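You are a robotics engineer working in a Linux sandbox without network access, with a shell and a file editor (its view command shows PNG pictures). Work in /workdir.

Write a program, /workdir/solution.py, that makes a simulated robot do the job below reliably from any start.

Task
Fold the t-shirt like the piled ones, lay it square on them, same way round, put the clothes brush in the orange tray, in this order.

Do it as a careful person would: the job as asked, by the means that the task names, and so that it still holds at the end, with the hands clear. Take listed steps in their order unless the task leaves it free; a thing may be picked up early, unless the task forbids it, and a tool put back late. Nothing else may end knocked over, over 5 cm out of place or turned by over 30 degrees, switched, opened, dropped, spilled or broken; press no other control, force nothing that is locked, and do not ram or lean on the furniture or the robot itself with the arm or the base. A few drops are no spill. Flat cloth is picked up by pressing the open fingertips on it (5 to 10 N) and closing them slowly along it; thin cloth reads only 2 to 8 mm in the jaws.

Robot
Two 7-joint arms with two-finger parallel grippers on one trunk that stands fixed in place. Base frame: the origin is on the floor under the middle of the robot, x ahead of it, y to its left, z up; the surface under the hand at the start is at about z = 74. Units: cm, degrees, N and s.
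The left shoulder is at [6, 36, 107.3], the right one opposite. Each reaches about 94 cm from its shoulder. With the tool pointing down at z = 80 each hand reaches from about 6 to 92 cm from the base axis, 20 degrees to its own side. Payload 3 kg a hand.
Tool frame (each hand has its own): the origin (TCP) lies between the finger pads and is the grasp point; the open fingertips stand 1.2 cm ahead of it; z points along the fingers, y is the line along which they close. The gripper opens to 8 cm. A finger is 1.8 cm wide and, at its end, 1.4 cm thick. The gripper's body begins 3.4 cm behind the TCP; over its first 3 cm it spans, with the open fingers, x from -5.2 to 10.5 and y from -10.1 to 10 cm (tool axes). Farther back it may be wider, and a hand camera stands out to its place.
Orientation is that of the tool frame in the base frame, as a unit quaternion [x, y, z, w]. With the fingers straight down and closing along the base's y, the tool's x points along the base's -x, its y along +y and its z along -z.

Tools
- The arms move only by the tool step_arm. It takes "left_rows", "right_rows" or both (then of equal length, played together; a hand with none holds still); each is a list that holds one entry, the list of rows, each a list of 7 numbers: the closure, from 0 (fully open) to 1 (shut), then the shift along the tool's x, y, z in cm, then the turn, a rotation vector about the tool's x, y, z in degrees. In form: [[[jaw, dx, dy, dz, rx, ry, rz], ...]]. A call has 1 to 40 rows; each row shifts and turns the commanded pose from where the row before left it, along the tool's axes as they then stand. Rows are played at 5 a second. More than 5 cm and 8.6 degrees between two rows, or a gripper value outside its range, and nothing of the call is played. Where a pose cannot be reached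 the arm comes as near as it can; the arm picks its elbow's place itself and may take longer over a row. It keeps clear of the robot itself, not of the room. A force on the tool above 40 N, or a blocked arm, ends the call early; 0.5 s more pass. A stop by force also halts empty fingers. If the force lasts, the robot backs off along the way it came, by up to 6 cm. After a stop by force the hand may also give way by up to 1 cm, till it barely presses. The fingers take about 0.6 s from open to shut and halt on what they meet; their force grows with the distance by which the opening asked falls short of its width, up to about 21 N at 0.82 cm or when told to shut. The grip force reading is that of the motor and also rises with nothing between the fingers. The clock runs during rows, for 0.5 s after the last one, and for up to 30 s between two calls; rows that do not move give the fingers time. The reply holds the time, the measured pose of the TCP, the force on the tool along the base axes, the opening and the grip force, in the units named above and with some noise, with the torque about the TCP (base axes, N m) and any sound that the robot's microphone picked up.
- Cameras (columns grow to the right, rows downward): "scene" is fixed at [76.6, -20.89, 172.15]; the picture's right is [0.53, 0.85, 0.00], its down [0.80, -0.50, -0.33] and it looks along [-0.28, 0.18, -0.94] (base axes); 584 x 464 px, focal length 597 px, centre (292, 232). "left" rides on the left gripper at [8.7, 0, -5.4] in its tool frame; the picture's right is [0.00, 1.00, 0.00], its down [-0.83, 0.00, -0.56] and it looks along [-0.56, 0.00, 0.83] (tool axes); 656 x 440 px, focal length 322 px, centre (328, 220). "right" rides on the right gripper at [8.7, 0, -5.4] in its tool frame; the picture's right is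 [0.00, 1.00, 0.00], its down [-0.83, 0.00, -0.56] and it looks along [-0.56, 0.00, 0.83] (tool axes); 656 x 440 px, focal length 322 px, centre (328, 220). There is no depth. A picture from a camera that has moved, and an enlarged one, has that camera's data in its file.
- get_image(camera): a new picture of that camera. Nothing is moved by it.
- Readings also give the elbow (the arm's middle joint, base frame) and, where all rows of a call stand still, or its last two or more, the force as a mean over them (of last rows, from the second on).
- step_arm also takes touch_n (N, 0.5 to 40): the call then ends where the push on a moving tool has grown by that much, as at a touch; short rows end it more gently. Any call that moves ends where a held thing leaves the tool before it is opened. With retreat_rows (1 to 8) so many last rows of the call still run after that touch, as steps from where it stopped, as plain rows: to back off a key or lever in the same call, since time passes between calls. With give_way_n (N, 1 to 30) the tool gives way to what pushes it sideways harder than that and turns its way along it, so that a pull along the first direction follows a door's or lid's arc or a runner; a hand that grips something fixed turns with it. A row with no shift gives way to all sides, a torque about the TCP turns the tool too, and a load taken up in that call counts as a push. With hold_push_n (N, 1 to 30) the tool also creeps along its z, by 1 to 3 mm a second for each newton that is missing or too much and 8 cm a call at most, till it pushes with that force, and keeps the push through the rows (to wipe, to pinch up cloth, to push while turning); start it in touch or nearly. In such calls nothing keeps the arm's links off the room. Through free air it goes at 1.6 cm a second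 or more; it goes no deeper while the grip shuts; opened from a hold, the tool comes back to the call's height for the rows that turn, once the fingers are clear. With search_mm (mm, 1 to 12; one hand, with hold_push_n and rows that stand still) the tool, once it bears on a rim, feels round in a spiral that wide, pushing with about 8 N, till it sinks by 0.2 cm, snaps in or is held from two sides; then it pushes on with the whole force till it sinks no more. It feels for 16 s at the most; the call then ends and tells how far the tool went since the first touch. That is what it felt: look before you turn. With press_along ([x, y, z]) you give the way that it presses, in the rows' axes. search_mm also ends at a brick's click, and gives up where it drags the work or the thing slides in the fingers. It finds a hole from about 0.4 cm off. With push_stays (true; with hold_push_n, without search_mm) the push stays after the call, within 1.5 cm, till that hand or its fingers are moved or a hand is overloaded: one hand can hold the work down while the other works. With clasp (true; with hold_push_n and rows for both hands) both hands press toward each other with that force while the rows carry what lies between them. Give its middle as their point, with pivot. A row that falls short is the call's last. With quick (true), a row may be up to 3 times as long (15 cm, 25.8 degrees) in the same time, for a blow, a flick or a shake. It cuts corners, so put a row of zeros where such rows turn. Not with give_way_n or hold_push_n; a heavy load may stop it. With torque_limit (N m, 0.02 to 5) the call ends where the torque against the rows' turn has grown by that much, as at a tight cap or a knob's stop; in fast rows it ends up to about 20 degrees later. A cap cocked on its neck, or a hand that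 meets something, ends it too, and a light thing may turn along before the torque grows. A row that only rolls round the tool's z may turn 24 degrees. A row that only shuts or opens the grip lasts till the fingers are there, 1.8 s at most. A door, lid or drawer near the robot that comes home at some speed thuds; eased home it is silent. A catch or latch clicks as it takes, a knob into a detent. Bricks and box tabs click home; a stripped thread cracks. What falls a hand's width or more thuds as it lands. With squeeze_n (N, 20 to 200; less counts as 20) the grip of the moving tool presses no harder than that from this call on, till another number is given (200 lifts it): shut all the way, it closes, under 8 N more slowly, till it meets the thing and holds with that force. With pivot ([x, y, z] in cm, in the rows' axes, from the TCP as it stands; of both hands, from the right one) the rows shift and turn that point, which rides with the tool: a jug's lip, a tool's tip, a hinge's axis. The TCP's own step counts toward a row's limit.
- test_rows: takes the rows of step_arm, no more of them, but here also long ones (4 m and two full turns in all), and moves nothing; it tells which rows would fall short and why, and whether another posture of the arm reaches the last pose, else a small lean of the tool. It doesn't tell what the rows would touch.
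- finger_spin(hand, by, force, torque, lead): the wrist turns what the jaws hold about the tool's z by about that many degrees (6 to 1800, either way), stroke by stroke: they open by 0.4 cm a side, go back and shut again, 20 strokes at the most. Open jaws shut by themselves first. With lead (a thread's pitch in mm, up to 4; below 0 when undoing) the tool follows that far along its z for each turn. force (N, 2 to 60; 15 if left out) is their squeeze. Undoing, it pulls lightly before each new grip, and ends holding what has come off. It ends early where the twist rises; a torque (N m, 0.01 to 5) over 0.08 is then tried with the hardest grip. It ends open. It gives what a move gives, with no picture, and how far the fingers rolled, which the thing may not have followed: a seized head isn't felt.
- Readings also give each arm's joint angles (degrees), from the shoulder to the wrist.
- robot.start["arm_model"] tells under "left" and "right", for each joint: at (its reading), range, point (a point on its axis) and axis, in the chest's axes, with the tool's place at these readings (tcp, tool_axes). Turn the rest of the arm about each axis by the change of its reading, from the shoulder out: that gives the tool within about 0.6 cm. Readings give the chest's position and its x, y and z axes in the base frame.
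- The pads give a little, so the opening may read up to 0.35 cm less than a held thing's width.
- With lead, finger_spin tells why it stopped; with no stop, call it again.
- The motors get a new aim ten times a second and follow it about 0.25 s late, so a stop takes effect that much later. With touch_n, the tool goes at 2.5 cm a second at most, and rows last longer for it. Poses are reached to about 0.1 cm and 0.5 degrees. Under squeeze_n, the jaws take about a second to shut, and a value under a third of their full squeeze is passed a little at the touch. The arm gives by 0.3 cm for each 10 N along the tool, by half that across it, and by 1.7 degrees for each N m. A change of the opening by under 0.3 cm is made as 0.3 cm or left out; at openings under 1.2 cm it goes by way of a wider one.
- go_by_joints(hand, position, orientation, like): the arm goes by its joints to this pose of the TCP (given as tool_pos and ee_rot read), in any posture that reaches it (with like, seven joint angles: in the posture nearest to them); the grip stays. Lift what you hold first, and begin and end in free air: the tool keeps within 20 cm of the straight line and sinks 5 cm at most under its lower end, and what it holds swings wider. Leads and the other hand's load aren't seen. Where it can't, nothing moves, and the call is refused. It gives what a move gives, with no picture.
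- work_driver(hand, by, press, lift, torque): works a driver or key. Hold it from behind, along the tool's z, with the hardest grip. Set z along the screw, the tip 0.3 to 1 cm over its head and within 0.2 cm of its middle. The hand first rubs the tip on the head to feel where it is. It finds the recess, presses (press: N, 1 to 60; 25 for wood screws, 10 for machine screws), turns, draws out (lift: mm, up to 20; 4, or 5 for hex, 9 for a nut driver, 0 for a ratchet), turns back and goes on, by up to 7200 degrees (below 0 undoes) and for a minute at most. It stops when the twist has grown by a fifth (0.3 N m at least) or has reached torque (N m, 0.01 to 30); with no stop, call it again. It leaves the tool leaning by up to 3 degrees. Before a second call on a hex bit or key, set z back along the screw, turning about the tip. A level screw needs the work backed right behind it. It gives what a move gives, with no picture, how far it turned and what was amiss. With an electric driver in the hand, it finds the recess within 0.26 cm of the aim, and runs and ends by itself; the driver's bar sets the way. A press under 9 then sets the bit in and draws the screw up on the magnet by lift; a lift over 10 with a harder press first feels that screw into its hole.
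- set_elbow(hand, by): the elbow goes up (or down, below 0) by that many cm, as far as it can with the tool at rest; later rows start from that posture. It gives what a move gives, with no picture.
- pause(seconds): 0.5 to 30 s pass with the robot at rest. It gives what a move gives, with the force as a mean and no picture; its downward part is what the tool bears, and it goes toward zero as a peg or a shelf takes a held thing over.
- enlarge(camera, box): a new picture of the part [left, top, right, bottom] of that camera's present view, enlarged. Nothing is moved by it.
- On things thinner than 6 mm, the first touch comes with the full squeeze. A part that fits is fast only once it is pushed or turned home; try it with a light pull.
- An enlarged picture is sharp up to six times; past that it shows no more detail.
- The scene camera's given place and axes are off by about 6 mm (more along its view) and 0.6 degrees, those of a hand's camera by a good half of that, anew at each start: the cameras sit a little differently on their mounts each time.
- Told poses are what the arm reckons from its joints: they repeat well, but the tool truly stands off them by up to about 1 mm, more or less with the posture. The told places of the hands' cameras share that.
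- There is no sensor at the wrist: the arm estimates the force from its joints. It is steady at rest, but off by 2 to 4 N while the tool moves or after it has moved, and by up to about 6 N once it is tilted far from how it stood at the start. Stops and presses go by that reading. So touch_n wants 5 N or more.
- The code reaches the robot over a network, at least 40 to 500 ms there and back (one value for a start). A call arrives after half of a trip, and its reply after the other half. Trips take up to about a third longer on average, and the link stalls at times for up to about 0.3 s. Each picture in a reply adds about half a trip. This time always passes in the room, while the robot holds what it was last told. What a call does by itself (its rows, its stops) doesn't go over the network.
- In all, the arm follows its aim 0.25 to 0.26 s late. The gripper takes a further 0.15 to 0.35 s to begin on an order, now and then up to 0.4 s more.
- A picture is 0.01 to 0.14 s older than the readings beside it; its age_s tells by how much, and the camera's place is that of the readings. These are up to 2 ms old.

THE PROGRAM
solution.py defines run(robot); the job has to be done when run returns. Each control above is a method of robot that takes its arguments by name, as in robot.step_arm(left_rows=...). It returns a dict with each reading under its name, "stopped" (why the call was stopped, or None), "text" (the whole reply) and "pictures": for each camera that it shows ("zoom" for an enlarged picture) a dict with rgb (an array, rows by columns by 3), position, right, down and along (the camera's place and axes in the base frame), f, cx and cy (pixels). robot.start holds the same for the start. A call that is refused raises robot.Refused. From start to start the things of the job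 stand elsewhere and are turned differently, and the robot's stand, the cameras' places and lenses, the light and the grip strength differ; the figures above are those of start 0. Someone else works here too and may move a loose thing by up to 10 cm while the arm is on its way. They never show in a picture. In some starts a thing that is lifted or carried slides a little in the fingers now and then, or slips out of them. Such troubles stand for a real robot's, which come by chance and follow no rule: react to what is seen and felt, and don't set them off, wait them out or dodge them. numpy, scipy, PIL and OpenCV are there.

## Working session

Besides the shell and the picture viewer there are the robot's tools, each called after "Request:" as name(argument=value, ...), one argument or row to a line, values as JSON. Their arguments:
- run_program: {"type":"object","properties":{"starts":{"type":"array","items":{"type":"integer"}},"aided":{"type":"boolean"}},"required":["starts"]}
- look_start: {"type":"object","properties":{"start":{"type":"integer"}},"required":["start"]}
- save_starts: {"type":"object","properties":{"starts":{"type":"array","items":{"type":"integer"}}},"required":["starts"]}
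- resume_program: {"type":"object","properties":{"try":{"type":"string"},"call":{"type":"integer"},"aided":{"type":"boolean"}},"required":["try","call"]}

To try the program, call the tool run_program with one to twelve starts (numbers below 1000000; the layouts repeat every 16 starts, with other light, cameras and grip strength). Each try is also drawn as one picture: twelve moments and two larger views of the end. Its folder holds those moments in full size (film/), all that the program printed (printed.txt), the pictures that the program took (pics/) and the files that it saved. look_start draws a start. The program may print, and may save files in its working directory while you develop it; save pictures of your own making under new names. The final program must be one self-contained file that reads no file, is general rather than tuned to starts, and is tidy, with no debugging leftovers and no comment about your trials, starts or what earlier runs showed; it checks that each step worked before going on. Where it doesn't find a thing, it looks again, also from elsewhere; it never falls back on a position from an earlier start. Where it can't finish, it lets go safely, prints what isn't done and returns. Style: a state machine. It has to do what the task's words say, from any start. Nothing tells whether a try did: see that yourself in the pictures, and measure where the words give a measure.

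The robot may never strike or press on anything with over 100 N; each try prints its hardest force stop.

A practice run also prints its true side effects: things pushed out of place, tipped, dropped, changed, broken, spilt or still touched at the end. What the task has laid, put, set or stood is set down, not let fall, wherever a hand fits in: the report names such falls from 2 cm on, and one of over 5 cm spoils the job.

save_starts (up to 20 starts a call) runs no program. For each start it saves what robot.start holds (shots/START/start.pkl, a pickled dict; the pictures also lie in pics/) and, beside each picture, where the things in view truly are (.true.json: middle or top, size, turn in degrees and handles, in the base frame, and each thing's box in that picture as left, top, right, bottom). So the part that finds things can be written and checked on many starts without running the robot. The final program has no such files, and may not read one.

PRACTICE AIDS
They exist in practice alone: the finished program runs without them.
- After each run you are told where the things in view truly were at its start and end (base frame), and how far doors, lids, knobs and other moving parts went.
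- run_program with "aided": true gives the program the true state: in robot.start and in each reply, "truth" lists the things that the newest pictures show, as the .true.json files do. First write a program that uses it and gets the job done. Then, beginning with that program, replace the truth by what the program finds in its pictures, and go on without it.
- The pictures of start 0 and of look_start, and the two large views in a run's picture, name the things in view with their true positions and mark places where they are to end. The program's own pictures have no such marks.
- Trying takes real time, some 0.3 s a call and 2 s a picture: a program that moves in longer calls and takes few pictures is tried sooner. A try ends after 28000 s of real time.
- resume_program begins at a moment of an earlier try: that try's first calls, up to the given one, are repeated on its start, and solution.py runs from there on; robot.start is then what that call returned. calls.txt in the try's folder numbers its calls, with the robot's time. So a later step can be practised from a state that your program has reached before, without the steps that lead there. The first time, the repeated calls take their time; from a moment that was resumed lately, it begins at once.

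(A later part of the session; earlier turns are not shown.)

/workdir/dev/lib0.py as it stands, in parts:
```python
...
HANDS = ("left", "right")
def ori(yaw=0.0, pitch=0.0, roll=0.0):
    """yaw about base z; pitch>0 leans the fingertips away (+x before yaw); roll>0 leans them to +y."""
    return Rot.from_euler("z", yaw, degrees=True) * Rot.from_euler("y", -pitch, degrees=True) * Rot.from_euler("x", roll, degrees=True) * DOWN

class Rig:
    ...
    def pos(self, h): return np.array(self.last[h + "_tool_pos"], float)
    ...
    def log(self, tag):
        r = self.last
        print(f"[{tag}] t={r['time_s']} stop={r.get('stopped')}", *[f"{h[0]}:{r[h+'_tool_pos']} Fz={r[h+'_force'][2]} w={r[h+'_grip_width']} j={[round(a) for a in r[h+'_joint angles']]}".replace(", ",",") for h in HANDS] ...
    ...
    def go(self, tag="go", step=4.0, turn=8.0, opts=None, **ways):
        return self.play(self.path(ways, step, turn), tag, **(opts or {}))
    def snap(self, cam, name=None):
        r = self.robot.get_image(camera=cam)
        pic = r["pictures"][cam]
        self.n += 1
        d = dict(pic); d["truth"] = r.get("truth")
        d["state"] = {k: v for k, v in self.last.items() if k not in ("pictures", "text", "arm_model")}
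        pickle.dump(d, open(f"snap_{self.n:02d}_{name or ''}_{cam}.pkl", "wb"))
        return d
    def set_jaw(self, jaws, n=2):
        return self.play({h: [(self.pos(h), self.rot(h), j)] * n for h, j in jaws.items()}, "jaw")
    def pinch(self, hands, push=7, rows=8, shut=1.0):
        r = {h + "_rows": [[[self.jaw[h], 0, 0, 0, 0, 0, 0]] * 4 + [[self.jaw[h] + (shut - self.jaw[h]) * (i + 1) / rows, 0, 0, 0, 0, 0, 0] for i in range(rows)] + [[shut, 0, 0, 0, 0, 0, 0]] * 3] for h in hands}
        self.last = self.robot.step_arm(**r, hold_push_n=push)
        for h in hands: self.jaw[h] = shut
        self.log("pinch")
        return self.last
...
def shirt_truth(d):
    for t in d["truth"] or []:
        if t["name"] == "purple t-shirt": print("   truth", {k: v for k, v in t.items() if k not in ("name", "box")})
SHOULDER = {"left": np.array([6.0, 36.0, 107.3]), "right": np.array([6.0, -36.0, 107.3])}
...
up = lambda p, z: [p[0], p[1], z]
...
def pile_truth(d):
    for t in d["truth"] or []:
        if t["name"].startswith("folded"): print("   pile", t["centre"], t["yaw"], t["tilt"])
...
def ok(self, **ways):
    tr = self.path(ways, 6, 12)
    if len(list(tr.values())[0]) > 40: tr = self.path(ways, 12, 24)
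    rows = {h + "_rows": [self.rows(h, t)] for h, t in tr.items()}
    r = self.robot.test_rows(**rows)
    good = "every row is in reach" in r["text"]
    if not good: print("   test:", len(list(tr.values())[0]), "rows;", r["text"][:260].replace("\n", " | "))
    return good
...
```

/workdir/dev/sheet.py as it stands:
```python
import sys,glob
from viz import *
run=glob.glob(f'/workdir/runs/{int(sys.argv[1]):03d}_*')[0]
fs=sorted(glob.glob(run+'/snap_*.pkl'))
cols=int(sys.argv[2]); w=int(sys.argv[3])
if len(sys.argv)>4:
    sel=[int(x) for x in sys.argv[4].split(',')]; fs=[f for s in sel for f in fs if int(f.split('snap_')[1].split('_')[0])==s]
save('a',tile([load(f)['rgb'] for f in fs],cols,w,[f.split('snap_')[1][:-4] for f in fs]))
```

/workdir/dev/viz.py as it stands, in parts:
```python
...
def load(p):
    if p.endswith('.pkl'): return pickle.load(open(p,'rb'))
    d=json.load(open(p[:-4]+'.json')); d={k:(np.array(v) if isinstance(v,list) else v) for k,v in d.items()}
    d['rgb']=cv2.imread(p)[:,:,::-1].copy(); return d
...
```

View /workdir/tmp/a.png

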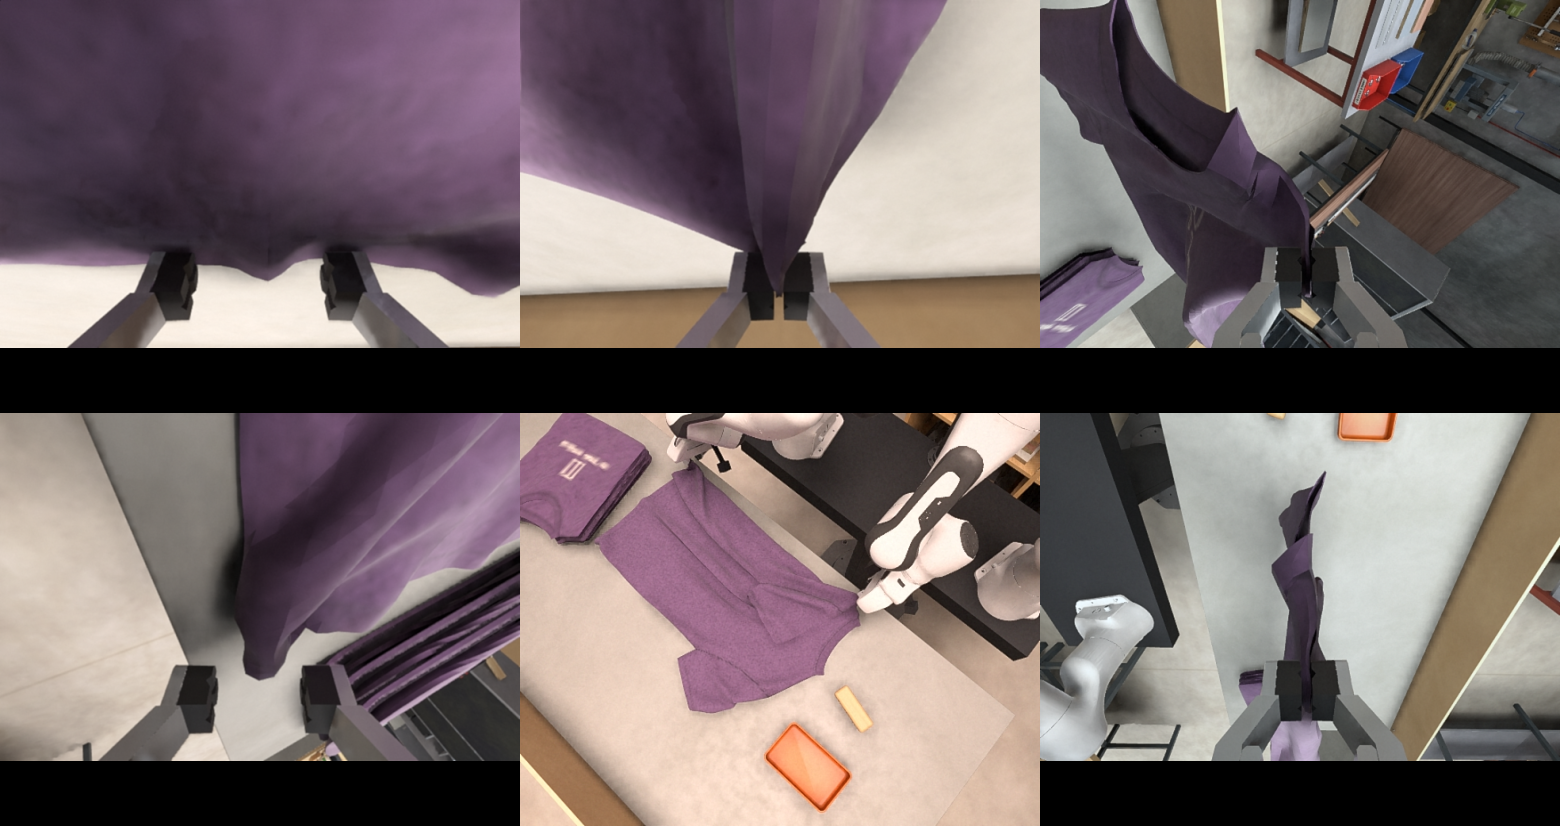

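View /workdir/runs/012_start9/film.png

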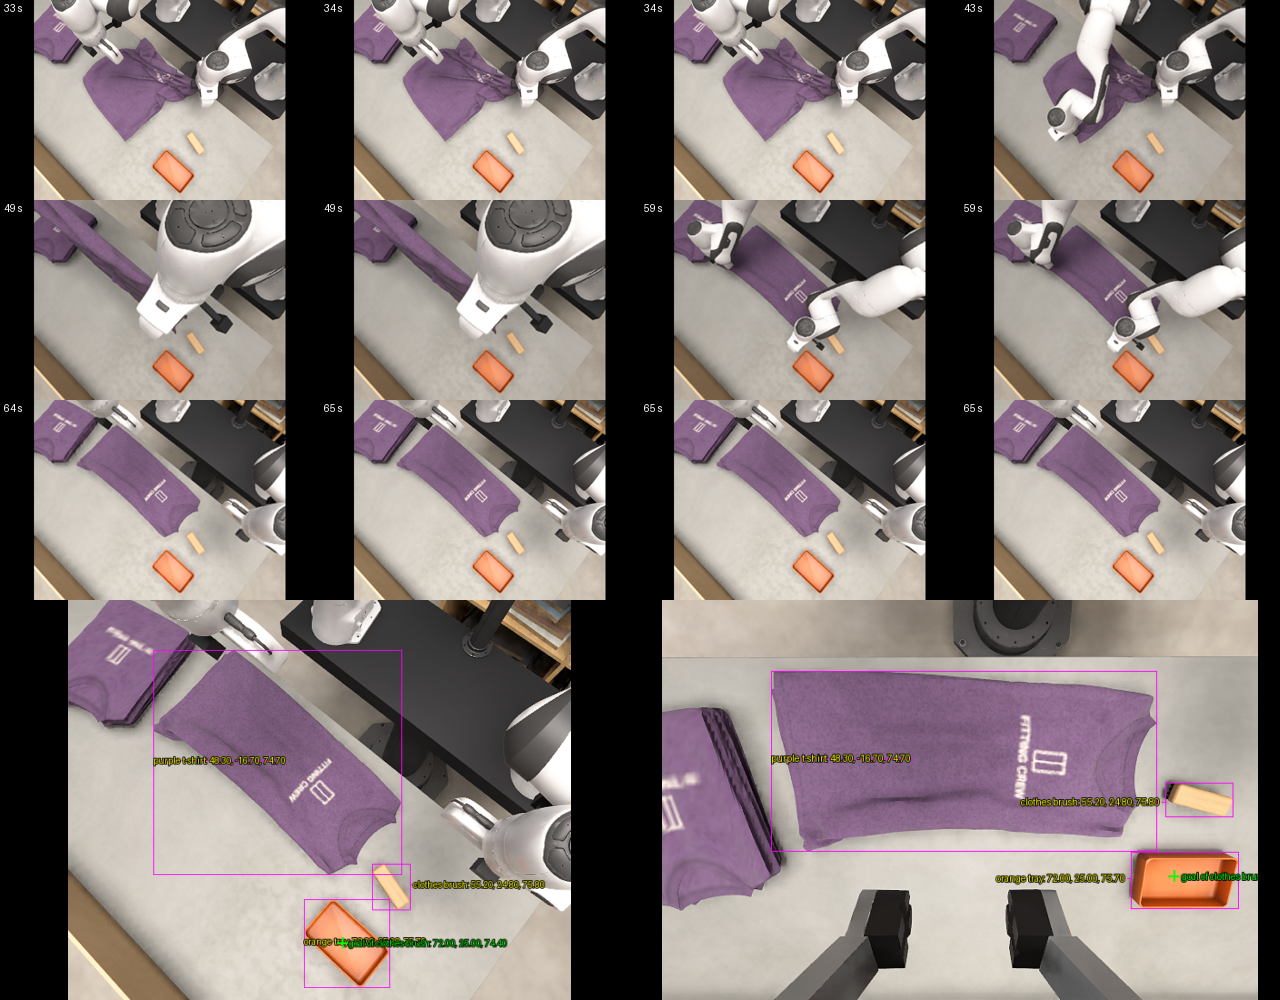

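```bash
cd /workdir/dev; cat e21.py; cat e17.py | head -40; cut -c1-330 ../runs/024_start9/printed.txt; cut -c1-330 ../runs/021_start9/printed.txt; cut -c1-400 ../runs/022_start9/printed.txt
```

```text
def run(robot):
    g = Rig(robot)
    g.go(step=5, turn=8.5, right=[([45, -38, 96], ori(0))], left=[([45, 25, 100], ori(0))])
    for y in (-34, -44):
        for yaw, pitch, roll in ((4, 0, 0), (4, -10, 0), (4, -20, 0), (94, 0, 0), (184, 0, 0), (184, 15, 0)):
            P = [29.4, y, 75.5]
            print(y, yaw, pitch, g.ok(right=[([40, y, 90], ori(yaw, pitch, roll)), (up(P, 84), None), (P, None)]))
    g.go(step=5, turn=8.5, right=[([40, -36, 90], ori(4, -10)), ([29.4, -36, 86], None), ([29.4, -36, 81], None)])
    g.snap("scene")
    g.go(step=5, turn=8.5, right=[([45, -50, 106], ori(90))])
    for x in (33, 30, 27, 24):
        print("rev", x, g.ok(right=[([x, -48, 105], ori(90))], left=[([x, 13, 105], ori(0))]))
def run(robot):
    g = Rig(robot)
    P = np.array([37.6, -20.3, 0])
    g.jaw["right"] = 0.0
    g.go(step=5, turn=8.5, right=[(up(P, 90), ori(90)), (up(P, 76.2), None)])
    g.pinch(["right"])
    g.go(step=3, right=[(up(P + [2, 0, 0], 84), None)])
    g.snap("scene")
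    g.go(step=3, right=[(up(P + [14, -3, 0], 104), None), ([58, -35, 120], None)])
    g.snap("scene"); shirt_truth(g.snap("right"))
    a = 11; n = np.array([math.cos(math.radians(a)), math.sin(math.radians(a)), 0]); C = np.array([58.2, -72.1, 0])
    way = [W("right", up(C + n * s, z), 90 + a) for s, z in ((0, 120), (14, 119), (14, 115), (6, 106), (-5, 95), (-14, 86.5), (-17, 83))]
    g.go(step=3, right=way)
    g.snap("scene")
    g.set_jaw({"right": 0.5}, 1)
    g.go(step=5, turn=8.5, right=[(up(g.pos("right"), 94), None), ([50, -72, 118], ori(0, -15))])
    shirt_truth(g.snap("right")); g.snap("scene")
(10s) [go] t=102.1 stop=None l:[54.99,-3.9,76.18] Fz=3.3 w=7.99 j=[11,47,29,105,-36,37,61] r:[55.18,-34.46,76.05] Fz=1.3 w=8.01 j=[23,30,-17,134,39,21,-30]
(74s) [pinch] t=107.4 stop=None l:[54.96,-4.28,76.18] Fz=6.3 w=1.01 j=[12,48,29,104,-36,36,61] r:[55.22,-34.03,75.96] Fz=8.9 w=1.1 j=[22,30,-16,134,40,21,-30]
(128s) [go] t=111.4 stop=None l:[51.0,-2.67,103.57] Fz=-1.9 w=1.03 j=[-4,13,47,112,-11,59,47] r:[51.0,-35.89,103.59] Fz=-0.7 w=1.06 j=[39,-18,-38,140,-12,56,10]
(143s) [hold] t=113.3 stop=None l:[50.98,-2.67,103.59] Fz=-1.6 w=1.03 j=[-4,13,47,112,-11,59,47] r:[50.98,-35.88,103.6] Fz=-0.3 w=1.06 j=[39,-18,-38,140,-12,56,10]
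   truth {'centre': [49.4, -19.5, 98.4], 'corners': [[57.6, -39.2, 98.9], [58.6, 0.7, 99.8], [38.9, -5.5, 90.1], [40.4, -35.1, 88.8]], 'top_z': 106.5, 'own_corners': [[55.5, 0.9, 97.7], [56.4, -36.5, 101.8], [53.3, -29.3, 100.9], [55.8, -7.2, 99.2]], 'lies_open': 0.21, 'neck': [59.2, -22.4, 95.1]}
(3s) [go] t=4.1 stop=None l:[50.23,20.0,106.22] Fz=-2.0 w=8.01 j=[14,-13,6,134,1,58,19] r:[44.91,-56.67,76.31] Fz=0.3 w=8.01 j=[-10,25,-16,141,-101,21,-25]
(6s) [go] t=6.0 stop=None l:[50.24,19.98,106.2] Fz=-2.0 w=8.01 j=[14,-12,6,134,2,58,19] r:[45.37,-59.16,76.26] Fz=0.9 w=8.01 j=[-12,26,-17,138,-102,19,-27]
push [-1.4, 2.2, 0.9]
(9s) [go] t=7.4 stop=None l:[50.24,19.98,106.2] Fz=-2.1 w=8.01 j=[14,-12,6,134,2,58,19] r:[45.83,-61.55,76.27] Fz=-0.1 w=8.01 j=[-14,28,-18,136,-102,17,-28]
push [-1.1, 2.4, -0.1]
(11s) [go] t=8.8 stop=None l:[50.24,19.98,106.2] Fz=-2.1 w=8.01 j=[14,-12,6,134,2,58,19] r:[46.22,-64.06,76.28] Fz=0.4 w=7.99 j=[-16,29,-19,133,-102,15,-30]
push [-2.0, 2.1, 0.4]
(12s) [go] t=10.3 stop=None l:[50.24,19.98,106.2] Fz=-1.3 w=8.01 j=[14,-12,6,134,2,58,19] r:[46.71,-66.52,76.38] Fz=0.3 w=8.01 j=[-17,31,-20,130,-102,14,-33]
push [-1.8, 0.9, 0.3]
(19s) [go] t=15.7 stop=None l:[50.25,19.94,106.19] Fz=-0.3 w=8.01 j=[14,-12,6,134,2,58,19] r:[56.04,-71.87,99.93] Fz=-0.1 w=8.01 j=[-19,16,-18,109,6,56,-40]
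   pile [60.5, -79.4, 78.9] -75.0 0
   pile [60.4, -78.8, 76.9] -74.0 0
   pile [59.8, -79.0, 75.0] -77.0 0
(190s) [go] t=91.7 stop=None l:[36.06,-7.74,77.72] Fz=0.4 w=0.24 j=[20,35,32,127,-40,28,-7] r:[36.04,-33.16,77.85] Fz=1.6 w=0.62 j=[21,11,-5,168,41,2,-114]
(207s) [jaw] t=93.6 stop=None l:[36.06,-7.73,77.73] Fz=0.1 w=4.05 j=[20,35,32,127,-40,28,-7] r:[36.04,-33.16,77.85] Fz=1.4 w=4.03 j=[21,11,-5,168,41,2,-114]
(218s) [go] t=97.9 stop=None l:[44.98,30.05,110.02] Fz=-0.3 w=4.05 j=[-24,-25,28,135,12,78,-3] r:[47.88,-26.0,115.06] Fz=1.1 w=4.03 j=[37,-11,-23,116,1,94,14]
   truth {'centre': [51.3, -19.7, 75.5], 'corners': [[66.1, -0.8, 75.0], [36.2, -5.4, 75.2], [35.4, -34.5, 74.6], [65.0, -39.3, 74.7]], 'top_z': 79.2, 'own_corners': [[61.9, -3.3, 74.2], [61.3, -35.1, 75.4], [57.2, -28.0, 74.5], [61.4, -9.4, 74.3]], 'lies_open': 0.35, 'neck': [69.4, -22.8, 74.2]}
```

```bash
cd /workdir/dev; cat >> lib0.py <<'EOF'
def unit(deg): return np.array([math.cos(math.radians(deg)), math.sin(math.radians(deg)), 0.0])
def tilted(yaw, toward, by):
    """Tool with the given yaw whose fingertips lean by `by` degrees toward the bearing `toward`."""
    return Rot.from_rotvec(unit(toward - 90) * math.radians(by)) * ori(yaw)
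def wrist_span(h, p, q):
    z = q.apply([0, 0, 1]); w = np.asarray(p, float) - 20.7 * z - SHOULDER[h]
    along = w @ z
    return math.hypot(along, math.sqrt(max(w @ w - along ** 2, 0)) - 8.8)
def reachable(h, p, q, limit=68.0):
    """q leaned outward just enough to reach p."""
    d = np.asarray(p, float) - SHOULDER[h]
    axis = unit(math.degrees(math.atan2(d[1], d[0])) - 90)
    best = min(range(0, 91), key=lambda a: (max(wrist_span(h, p, Rot.from_rotvec(axis * math.radians(a)) * q), limit), a))
    return Rot.from_rotvec(axis * math.radians(best)) * q
EOF
cat > e23.py <<'EOF'
def pair(c, psi, z, tl, tr, opt, h=15.5):
    a = unit(psi); c = np.array([c[0], c[1], z], float)
    L, R = c - h * a, c + h * a
    yl = psi - 360 if opt == "P" else psi - 420
    yr = psi - 247 - 15 * (psi - 180) / 180
    return (L, reachable("left", L, tilted(yl, psi - 90, tl))), (R, reachable("right", R, tilted(yr, psi - 90, tr)))
def ways(pts, opt):
    ps = [pair(*p, opt) for p in pts]
    return dict(left=[p[0] for p in ps], right=[p[1] for p in ps])
def run(robot):
    g = Rig(robot)
    g.jaw = {"left": 1.0, "right": 1.0}
    for opt in "PQ":
        yl = -180 if opt == "P" else -240
        g.go(step=5, turn=8.5, left=[([55, 25, 105], ori(-90)), ([66, 15, 100], ori(yl))], right=[([45, -25, 100], ori(-60))])
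        g.go(step=5, turn=8.5, **ways([((51, -3), 180, 92, 0, 0), ((51, -3), 180, 84, 0, 0)], opt))
        g.snap("scene")
        g.go(step=5, turn=8.5, **ways([((52, 3), 195, 100, 0, 0), ((55, 3), 230, 120, 0, 0), ((58, 0), 270, 135, 0, 0)], opt))
        g.snap("scene")
        yc = -32
        tail = [((55, yc - 14), 360, 114, 50, 10), ((55, yc - 12), 360, 111, 50, 10), ((55, yc), 360, 99, 45, 25), ((55, yc + 14), 360, 87, 40, 40)]
        variants = {
            "high": [((57, -8), 315, 135, 10, 0), ((55, yc + 10), 360, 135, 40, 0), ((55, yc - 3), 360, 124, 50, 0)],
            "late": [((57, -10), 300, 135, 10, 0), ((55, yc + 10), 335, 135, 30, 0), ((55, yc - 3), 355, 124, 50, 0)],
            "mid": [((57, -2), 315, 132, 10, 0), ((55, yc + 22), 360, 128, 40, 0), ((55, yc), 360, 120, 50, 0)],
            "low": [((57, 0), 315, 125, 10, 0), ((55, yc + 30), 360, 114, 40, 0), ((55, yc), 360, 114, 50, 0)]}
        good = [k for k, v in variants.items() if print(opt, k) or g.ok(**ways(v + tail, opt))]
        pts = variants[good[0] if good else "low"] + tail
        for p in pts:
            g.go(step=5, turn=8.5, **ways([p], opt))
            if p[2] in (135, 124, 114, 87) and p[1] > 330: g.snap("scene")
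        g.go(step=5, turn=8.5, **ways([((55, -5), 340, 100, 0, 0), ((55, 0), 270, 105, 0, 0)], opt))
        for h, p, like in (("left", [50, 20, 106], [14, -13, 6, 134, 1, 58, 19]), ("right", [50, -25, 105], [12, -6, 5, 130, 1, 56, 17])):
            g.last = robot.go_by_joints(hand=h, position=p, orientation=[0, 1, 0, 0], like=like)
        g.log("home")
EOF
cat lib0.py e23.py > ../solution.py
```

```text
(no output)
```

Request:
run_program(
  starts=[9],
  aided=true,
)

```text
start 9: the program ran to its end; ended at 83 s after 46 calls; force stops 0; side effects: none; picture: runs/029_start9/film.png
truly, at the start (base frame, cm): purple t-shirt middle [56.8, -19.4, 75.1], its own corners (two of the hem, then the upper outer ends) [[55.0, -5.6, 77.4], [86.7, -15.1, 74.2], [47.6, 11.1, 74.1], [57.4, -52.8, 74.1]], the middle of its top edge [35.2, -25.2, 74.2], 53% lying open; clothes brush middle [55.2, 24.8, 75.8], turned 75.0 degrees; crew tray top [72.0, 25.0, 74.4], turned -90.0 degrees; orange tray middle [72.0, 25.0, 75.7], turned -90.0 degrees
truly, at the end (base frame, cm): purple t-shirt middle [56.8, -19.4, 75.1], its own corners (two of the hem, then the upper outer ends) [[55.0, -5.6, 77.4], [86.7, -15.1, 74.2], [47.6, 11.1, 74.1], [57.4, -52.8, 74.1]], the middle of its top edge [35.2, -25.2, 74.2], 53% lying open; clothes brush middle [55.2, 24.8, 75.8], turned 75.0 degrees; crew tray top [72.0, 25.0, 74.4], turned -90.0 degrees; orange tray middle [72.0, 25.0, 75.7], turned -90.0 degrees
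(40s) [go] t=30.3 stop=None l:[39.5,-18.0,87.21] Fz=-1.1 w=0.0 j=[10,39,51,127,27,-5,18] r:[70.53,-17.98,86.91] Fz=-0.5 w=0.0 j=[33,46,-11,82,-30,73,-60]
(47s) [go] t=34.6 stop=None l:[55.04,15.43,105.01] Fz=-1.3 w=0.0 j=[5,-2,18,124,0,58,-68] r:[54.97,-15.5,105.06] Fz=-0.2 w=0.0 j=[27,-2,-4,124,0,58,8]
(51s) [home] t=39.2 stop=None l:[50.02,19.91,106.0] Fz=-1.1 w=0.0 j=[13,-13,7,135,2,58,18] r:[50.03,-25.06,105.0] Fz=0.9 w=0.0 j=[11,-15,3,138,1,56,13]
(58s) [go] t=46.1 stop=None l:[65.99,15.01,100.08] Fz=-0.3 w=0.0 j=[-17,24,42,103,-19,60,-209] r:[44.95,-25.0,100.07] Fz=-0.5 w=0.0 j=[4,-20,12,150,5,49,71]
(61s) [go] t=48.9 stop=None l:[66.56,-2.92,83.91] Fz=-0.4 w=0.0 j=[7,52,34,83,-32,54,-191] r:[35.53,-2.96,83.94] Fz=1.4 w=0.0 j=[37,10,10,148,-5,23,119]
(65s) [go] t=53.1 stop=None l:[57.97,15.47,135.0] Fz=-1.8 w=0.0 j=[-8,9,34,67,-5,106,-125] r:[57.92,-15.55,134.97] Fz=1.4 w=0.0 j=[27,7,-7,68,1,105,5]
Q high
   test: 23 rows; left hand would fall short: row 12 (row 12: the arm would meet the other arm; short by 2.0 cm and 1.0 degrees; another posture of the arm reaches the last pose)
Q late
Q mid
Q low
(75s) [go] t=56.8 stop=None l:[49.19,3.49,135.15] Fz=1.1 w=0.0 j=[1,8,37,67,4,109,-81] r:[64.74,-23.39,135.07] Fz=1.7 w=0.0 j=[20,10,-9,65,2,97,-32]
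(77s) [go] t=59.4 stop=None l:[40.98,-15.42,134.95] Fz=-1.7 w=0.0 j=[11,9,41,75,21,84,-33] r:[69.11,-28.53,135.02] Fz=1.1 w=0.0 j=[14,11,-9,67,2,88,-69]
(80s) [go] t=61.9 stop=None l:[39.49,-33.64,123.91] Fz=-1.5 w=0.0 j=[28,23,41,86,19,34,-17] r:[70.36,-36.44,124.0] Fz=-0.2 w=0.0 j=[11,19,-14,69,5,93,-96]
(83s) [go] t=64.6 stop=None l:[39.4,-45.98,114.09] Fz=-1.5 w=0.0 j=[43,50,38,66,-4,18,-2] r:[70.5,-45.94,113.95] Fz=0.9 w=0.0 j=[8,17,-17,88,-5,75,-104]
(86s) [go] t=67.1 stop=None l:[39.55,-44.13,111.01] Fz=-2.3 w=0.0 j=[42,48,36,69,-4,24,0] r:[70.52,-44.06,111.0] Fz=-0.4 w=0.0 j=[9,17,-16,92,-6,71,-102]
(87s) [go] t=68.7 stop=None l:[39.39,-31.95,99.03] Fz=-1.4 w=0.0 j=[24,39,44,105,0,6,-9] r:[70.56,-32.05,99.09] Fz=0.9 w=0.0 j=[22,24,-14,99,-22,63,-78]
(89s) [go] t=71.1 stop=None l:[39.6,-17.98,87.08] Fz=-0.6 w=0.0 j=[7,41,48,128,-3,-6,-17] r:[70.38,-18.02,87.02] Fz=-1.2 w=0.0 j=[35,46,-14,83,-27,72,-61]
(93s) [go] t=76.3 stop=None l:[55.03,15.47,105.23] Fz=-0.3 w=0.0 j=[-21,-2,44,123,1,58,-128] r:[54.97,-15.3,105.06] Fz=1.0 w=0.0 j=[31,-2,-8,123,0,58,8]
(99s) [home] t=82.4 stop=None l:[50.08,20.0,105.99] Fz=-1.2 w=0.0 j=[13,-13,7,134,2,58,18] r:[49.98,-25.0,105.06] Fz=1.0 w=0.0 j=[10,-15,4,138,1,56,13]
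```

```bash
cd /workdir/dev; cut -c1-250 ../runs/029_start9/printed.txt | head -24; python sheet.py 29 4 400
```

```text
(4s) [go] t=5.1 stop=None l:[65.99,15.0,100.09] Fz=-0.7 w=0.0 j=[16,19,3,104,-1,58,-160] r:[45.0,-25.0,100.01] Fz=-0.7 w=0.0 j=[6,-19,10,150,4,49,72]
(7s) [go] t=7.7 stop=None l:[66.63,-3.07,83.96] Fz=0.4 w=0.0 j=[29,47,5,84,-5,50,-144] r:[35.6,-2.99,83.93] Fz=0.3 w=0.0 j=[38,10,10,148,-5,22,118]
(12s) [go] t=12.1 stop=None l:[57.89,15.46,134.97] Fz=-0.7 w=0.0 j=[25,7,-4,68,0,105,-68] r:[57.92,-15.45,134.99] Fz=0.8 w=0.0 j=[28,7,-7,67,1,105,6]
P high
   test: 23 rows; left hand would fall short: row 8, 9, 10, 11, 12, 13, 14, 15, 16 (row 8: the arm would meet the other arm; short by 5.3 cm and 11.0 degrees; another posture of the arm reaches the last pose)
P late
   test: 22 rows; left hand would fall short: row 9, 10, 11, 12 (row 9: the arm would meet the other arm; short by 4.8 cm and 7.0 degrees; another posture of the arm reaches the last pose)
P mid
   test: 24 rows; left hand would fall short: row 9, 10 (row 9: the arm would meet the other arm; short by 0.6 cm and 2.0 degrees; another posture of the arm reaches the last pose)
P low
(25s) [go] t=16.1 stop=None l:[46.0,10.91,125.0] Fz=-0.6 w=0.0 j=[27,-14,1,107,10,90,-18] r:[67.94,-11.03,125.11] Fz=2.1 w=0.0 j=[25,20,-4,67,1,89,-36]
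(27s) [go] t=18.3 stop=None l:[39.52,-2.02,114.1] Fz=0.0 w=0.0 j=[35,-21,7,139,49,43,11] r:[70.49,-2.01,113.97] Fz=1.4 w=0.0 j=[28,31,-1,66,0,78,-70]
(31s) [go] t=20.9 stop=None l:[39.51,-31.89,114.05] Fz=0.1 w=0.0 j=[48,19,18,99,43,23,28] r:[70.5,-31.92,113.93] Fz=-0.6 w=0.0 j=[9,16,-7,87,3,77,-96]
(35s) [go] t=24.1 stop=None l:[39.62,-46.05,114.06] Fz=-1.2 w=0.0 j=[51,47,26,65,15,18,47] r:[70.58,-45.96,113.95] Fz=0.5 w=0.0 j=[4,17,-12,87,-7,76,-104]
(37s) [go] t=26.7 stop=None l:[39.47,-44.1,110.89] Fz=-1.1 w=0.0 j=[51,44,23,69,14,24,51] r:[70.48,-44.22,111.13] Fz=1.1 w=0.0 j=[5,17,-11,92,-7,72,-101]
(39s) [go] t=28.4 stop=None l:[39.55,-31.89,98.96] Fz=0.1 w=0.0 j=[32,35,37,104,24,7,33] r:[70.49,-31.9,99.01] Fz=-0.5 w=0.0 j=[20,24,-12,99,-22,63,-78]
(40s) [go] t=30.3 stop=None l:[39.5,-18.0,87.21] Fz=-1.1 w=0.0 j=[10,39,51,127,27,-5,18] r:[70.53,-17.98,86.91] Fz=-0.5 w=0.0 j=[33,46,-11,82,-30,73,-60]
(47s) [go] t=34.6 stop=None l:[55.04,15.43,105.01] Fz=-1.3 w=0.0 j=[5,-2,18,124,0,58,-68] r:[54.97,-15.5,105.06] Fz=-0.2 w=0.0 j=[27,-2,-4,124,0,58,8]
(51s) [home] t=39.2 stop=None l:[50.02,19.91,106.0] Fz=-1.1 w=0.0 j=[13,-13,7,135,2,58,18] r:[50.03,-25.06,105.0] Fz=0.9 w=0.0 j=[11,-15,3,138,1,56,13]
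(58s) [go] t=46.1 stop=None l:[65.99,15.01,100.08] Fz=-0.3 w=0.0 j=[-17,24,42,103,-19,60,-209] r:[44.95,-25.0,100.07] Fz=-0.5 w=0.0 j=[4,-20,12,150,5,49,71]
(61s) [go] t=48.9 stop=None l:[66.56,-2.92,83.91] Fz=-0.4 w=0.0 j=[7,52,34,83,-32,54,-191] r:[35.53,-2.96,83.94] Fz=1.4 w=0.0 j=[37,10,10,148,-5,23,119]
(65s) [go] t=53.1 stop=None l:[57.97,15.47,135.0] Fz=-1.8 w=0.0 j=[-8,9,34,67,-5,106,-125] r:[57.92,-15.55,134.97] Fz=1.4 w=0.0 j=[27,7,-7,68,1,105,5]
Q high
   test: 23 rows; left hand would fall short: row 12 (row 12: the arm would meet the other arm; short by 2.0 cm and 1.0 degrees; another posture of the arm reaches the last pose)
```

View /workdir/tmp/a.png

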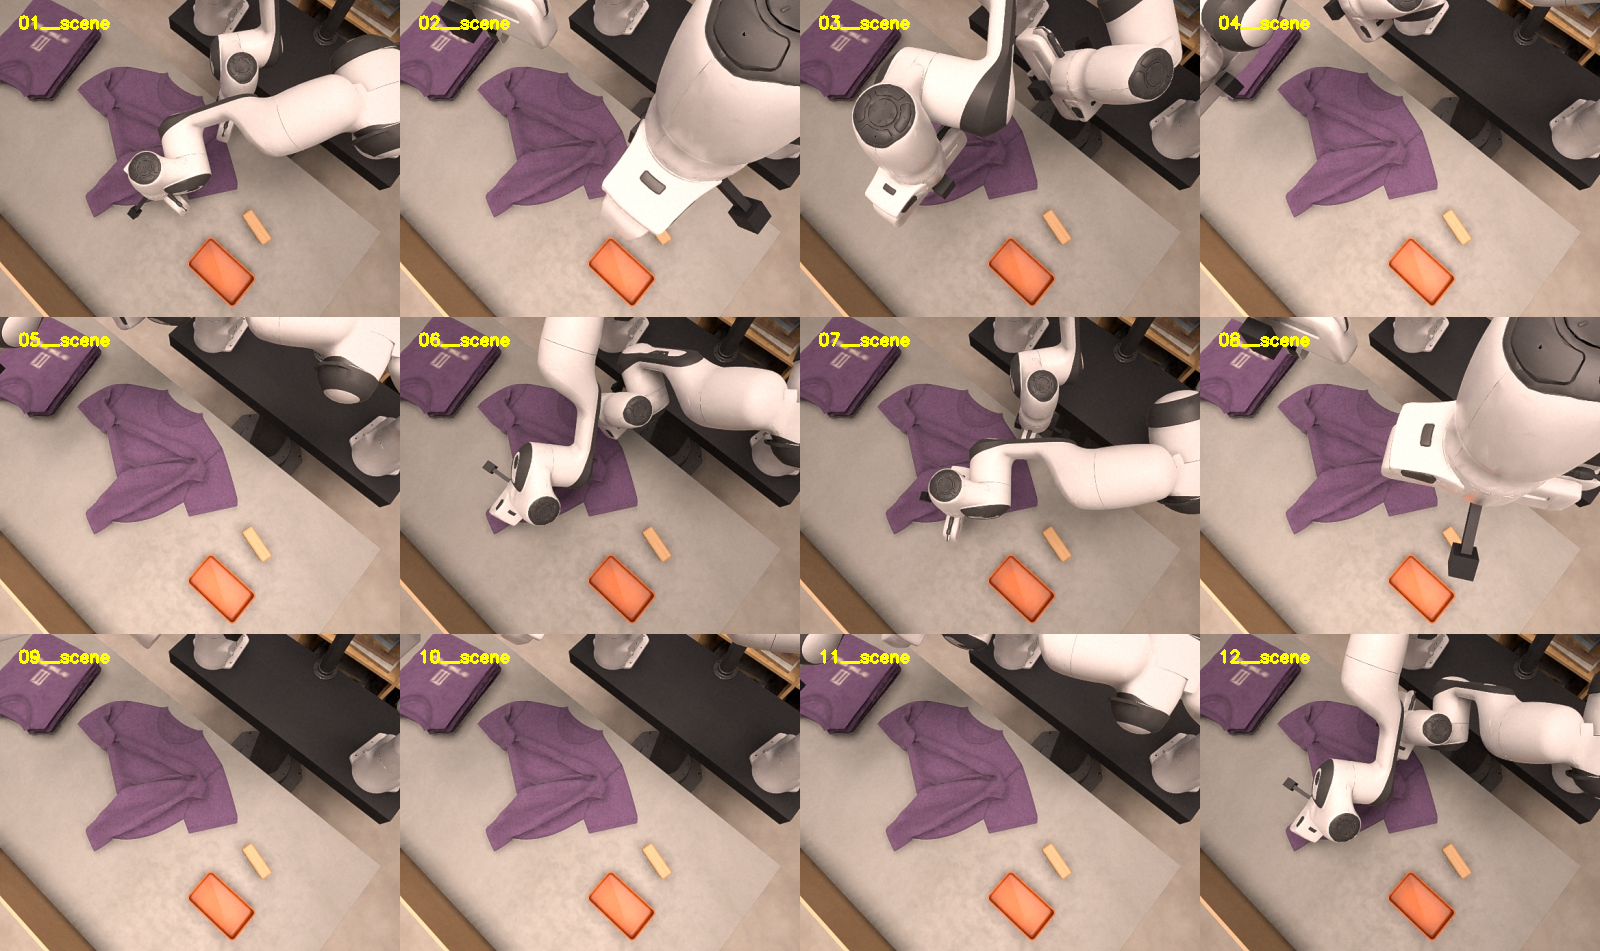

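Request:
save_starts(
  starts=[25,41,57,73,89,105],
)

```text
shots/25: start.pkl, pics/000_scene.true.json, pics/000_right.true.json, pics/000_left.true.json
shots/41: start.pkl, pics/000_scene.true.json, pics/000_right.true.json, pics/000_left.true.json
shots/57: start.pkl, pics/000_scene.true.json, pics/000_right.true.json, pics/000_left.true.json
shots/73: start.pkl, pics/000_scene.true.json, pics/000_right.true.json, pics/000_left.true.json
shots/89: start.pkl, pics/000_scene.true.json, pics/000_right.true.json, pics/000_left.true.json
shots/105: start.pkl, pics/000_scene.true.json, pics/000_right.true.json, pics/000_left.true.json
```

```bash
cd /workdir; python -c "
import pickle,json,glob
for s in (9,25,41,57,73,89,105):
    d=pickle.load(open(f'shots/{s}/start.pkl','rb'))
    t=json.load(open(glob.glob(f'shots/{s}/pics/*scene*.true.json')[0]))
    print(s,d['pictures']['scene']['position'],d['left_tool_pos'],d['right_tool_pos'],[(x['name'],x.get('neck',x.get('centre'))) for x in t['things']])
"
```

```text
9 [ 69.5   15.55 171.83] [50.24, 19.95, 106.18] [53.82, -21.21, 104.2] [('purple t-shirt', [35.2, -25.2, 74.2]), ('clothes brush', [55.2, 24.8, 75.8]), ('crew tray', None), ('orange tray', [72.0, 25.0, 75.7])]
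25 [ 23.37  -5.54 167.23] [50.9, 27.05, 99.45] [58.85, -18.15, 108.86] [('purple t-shirt', [35.2, -25.2, 74.2]), ('clothes brush', [55.2, 24.8, 75.8]), ('crew tray', None), ('orange tray', [72.0, 25.0, 75.7])]
41 [ 50.64  35.01 167.2 ] [58.12, 22.25, 104.85] [58.59, -24.51, 108.99] [('purple t-shirt', [35.2, -25.2, 74.2]), ('clothes brush', [55.2, 24.8, 75.8]), ('crew tray', None), ('orange tray', [72.0, 25.0, 75.7])]
57 [ 47.52 -21.11 168.98] [58.33, 31.19, 100.98] [56.09, -24.84, 108.99] [('purple t-shirt', [35.2, -25.2, 74.2]), ('clothes brush', [55.2, 24.8, 75.8]), ('crew tray', None), ('orange tray', [72.0, 25.0, 75.7])]
73 [ 53.83  -1.72 173.49] [63.33, 24.72, 105.42] [61.15, -21.89, 98.16] [('purple t-shirt', [35.2, -25.2, 74.2]), ('clothes brush', [55.2, 24.8, 75.8]), ('crew tray', None), ('orange tray', [72.0, 25.0, 75.7])]
89 [ 67.81  20.76 171.35] [47.45, 22.55, 106.62] [62.37, -19.67, 104.97] [('purple t-shirt', [35.2, -25.2, 74.2]), ('clothes brush', [55.2, 24.8, 75.8]), ('crew tray', None), ('orange tray', [72.0, 25.0, 75.7])]
105 [ 71.75  -1.57 171.78] [54.58, 29.99, 98.54] [63.34, -26.38, 102.88] [('purple t-shirt', [35.2, -25.2, 74.2]), ('clothes brush', [55.2, 24.8, 75.8]), ('crew tray', None), ('orange tray', [72.0, 25.0, 75.7])]
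```

```bash
cd /workdir/dev; cat >> lib0.py <<'EOF'
STARTS = {69.5: 9, 23.37: 25, 50.64: 41, 47.52: 57, 53.83: 73, 67.81: 89, 71.75: 105}
def which(robot):
    pics = robot.start.get("pictures") or {}
    pic = pics["scene"] if "scene" in pics else robot.get_image(camera="scene")["pictures"]["scene"]
    return STARTS[min(STARTS, key=lambda k: abs(k - pic["position"][0]))]
def thing(d, name):
    return [t for t in d["truth"] or [] if t["name"].startswith(name)]
def wrap(a, period=360.0): return (a + period / 2) % period - period / 2
def rehome(g, **goals):
    for h, p in goals.items():
        like = [14, -13, 6, 134, 1, 58, 19] if h == "left" else [12, -6, 5, 130, 1, 56, 17]
        g.last = g.robot.go_by_joints(hand=h, position=p, orientation=[0, 1, 0, 0], like=like)
    g.log("home")
EOF
cat > e24.py <<'EOF'
def run(robot):
    g = Rig(robot)
    s = which(robot)
    lat, turn, inset = {9: (15.5, 23, 1.2), 25: (19, 23, 1.2), 41: (21, 0, 1.2), 57: (17, 0, 1.5), 73: (14.3, 90, 2.4), 89: (24, 23, 1.2)}[s]
    print("variant", s, lat, turn, inset)
    g.go(step=5, turn=8.5, left=[([55, 25, 92], ori(-15))], right=[([45, -42, 100], ori(60))])
    b = thing(g.snap("left"), "clothes brush")[0]
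    B = np.array(b["centre"]); q = ori(wrap(b["yaw"], 180))
    g.go(step=5, turn=8.5, left=[(up(B, 86), q), (up(B, 76.2), q)])
    g.set_jaw({"left": 1.0}, 1)
    g.go(step=5, turn=8.5, left=[(up(B, 84), q), ([76, 44, 84], ori(90)), ([76, 44, 76.3], None)])
    g.set_jaw({"left": 0.0}, 1)
    g.go(step=5, turn=8.5, left=[([76, 44, 86], None), ([50, 10, 95], ori(-60))])
    O, ax = np.array([32.9, -25.25, 0]), 4.4
    def seam(l): return (l - 8) * 0.44 if l <= 21 else 5.7 + (l - 21) * 0.76
    dg = seam(lat) + inset
    L, R = O + dg * unit(ax) + lat * unit(ax + 90), O + dg * unit(ax) - lat * unit(ax + 90)
    yl, yr = -90 - turn, 90 + turn
    if turn == 90: yl, yr = 0, 0
    g.jaw = {"left": 0.4, "right": 0.4}
    g.go(step=5, turn=8.5, left=[(up(L, 86), ori(yl + ax)), (up(L, 75.6), None)], right=[(up(R, 86), ori(yr + ax, 0, 0)), (up(R, 75.6), None)])
    g.pinch(HANDS)
    def pair(pts):
        return dict(left=[([x, y + lat - 0.3, z], reachable("left", [x, y + lat, z], ori(yl))) for x, y, z in pts],
                    right=[([x, y - lat + 0.3, z], reachable("right", [x, y - lat, z], ori(yr))) for x, y, z in pts])
    x0, yc = 32.0, 11.3
    xh, xf, zt = x0 + 4.8, x0 + 36.3, 74 + 68.3 - dg + 0.5
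    g.go(step=4, **pair([(42, -24, 90), (46, -15, 115), (46, -3, 135), (42, yc, zt + 5), (xh - 3, yc, zt + 5)]))
    robot.pause(seconds=1.0)
    shirt_truth(g.snap("left")); g.snap("scene")
    zr = 74 + 36.3 - dg + 2.5
    g.go(step=2.5, **pair([(xh - 1, yc, zt + 1), (xh + 8, yc, zt - 6), (xf + 2, yc, zr)]))
    shirt_truth(g.snap("left")); g.snap("scene")
    g.go(step=2.5, **pair([(xf, yc, zr - 3), (xf - 9, yc, zr - 10), (x0 + dg + 4, yc, 81), (x0 + dg, yc, 77)]))
    g.set_jaw({"left": 0.5, "right": 0.5}, 1)
    g.go(step=5, turn=8.5, left=[(up(g.pos("left"), 86), None), ([48, 12, 118], ori(0, -15))], right=[(up(g.pos("right"), 86), None), ([46, -72, 118], ori(0, -15))])
    shirt_truth(g.snap("left")); g.snap("scene"); pile_truth(g.snap("right"))
EOF
cat lib0.py e24.py > ../solution.py
```

```text
(no output)
```

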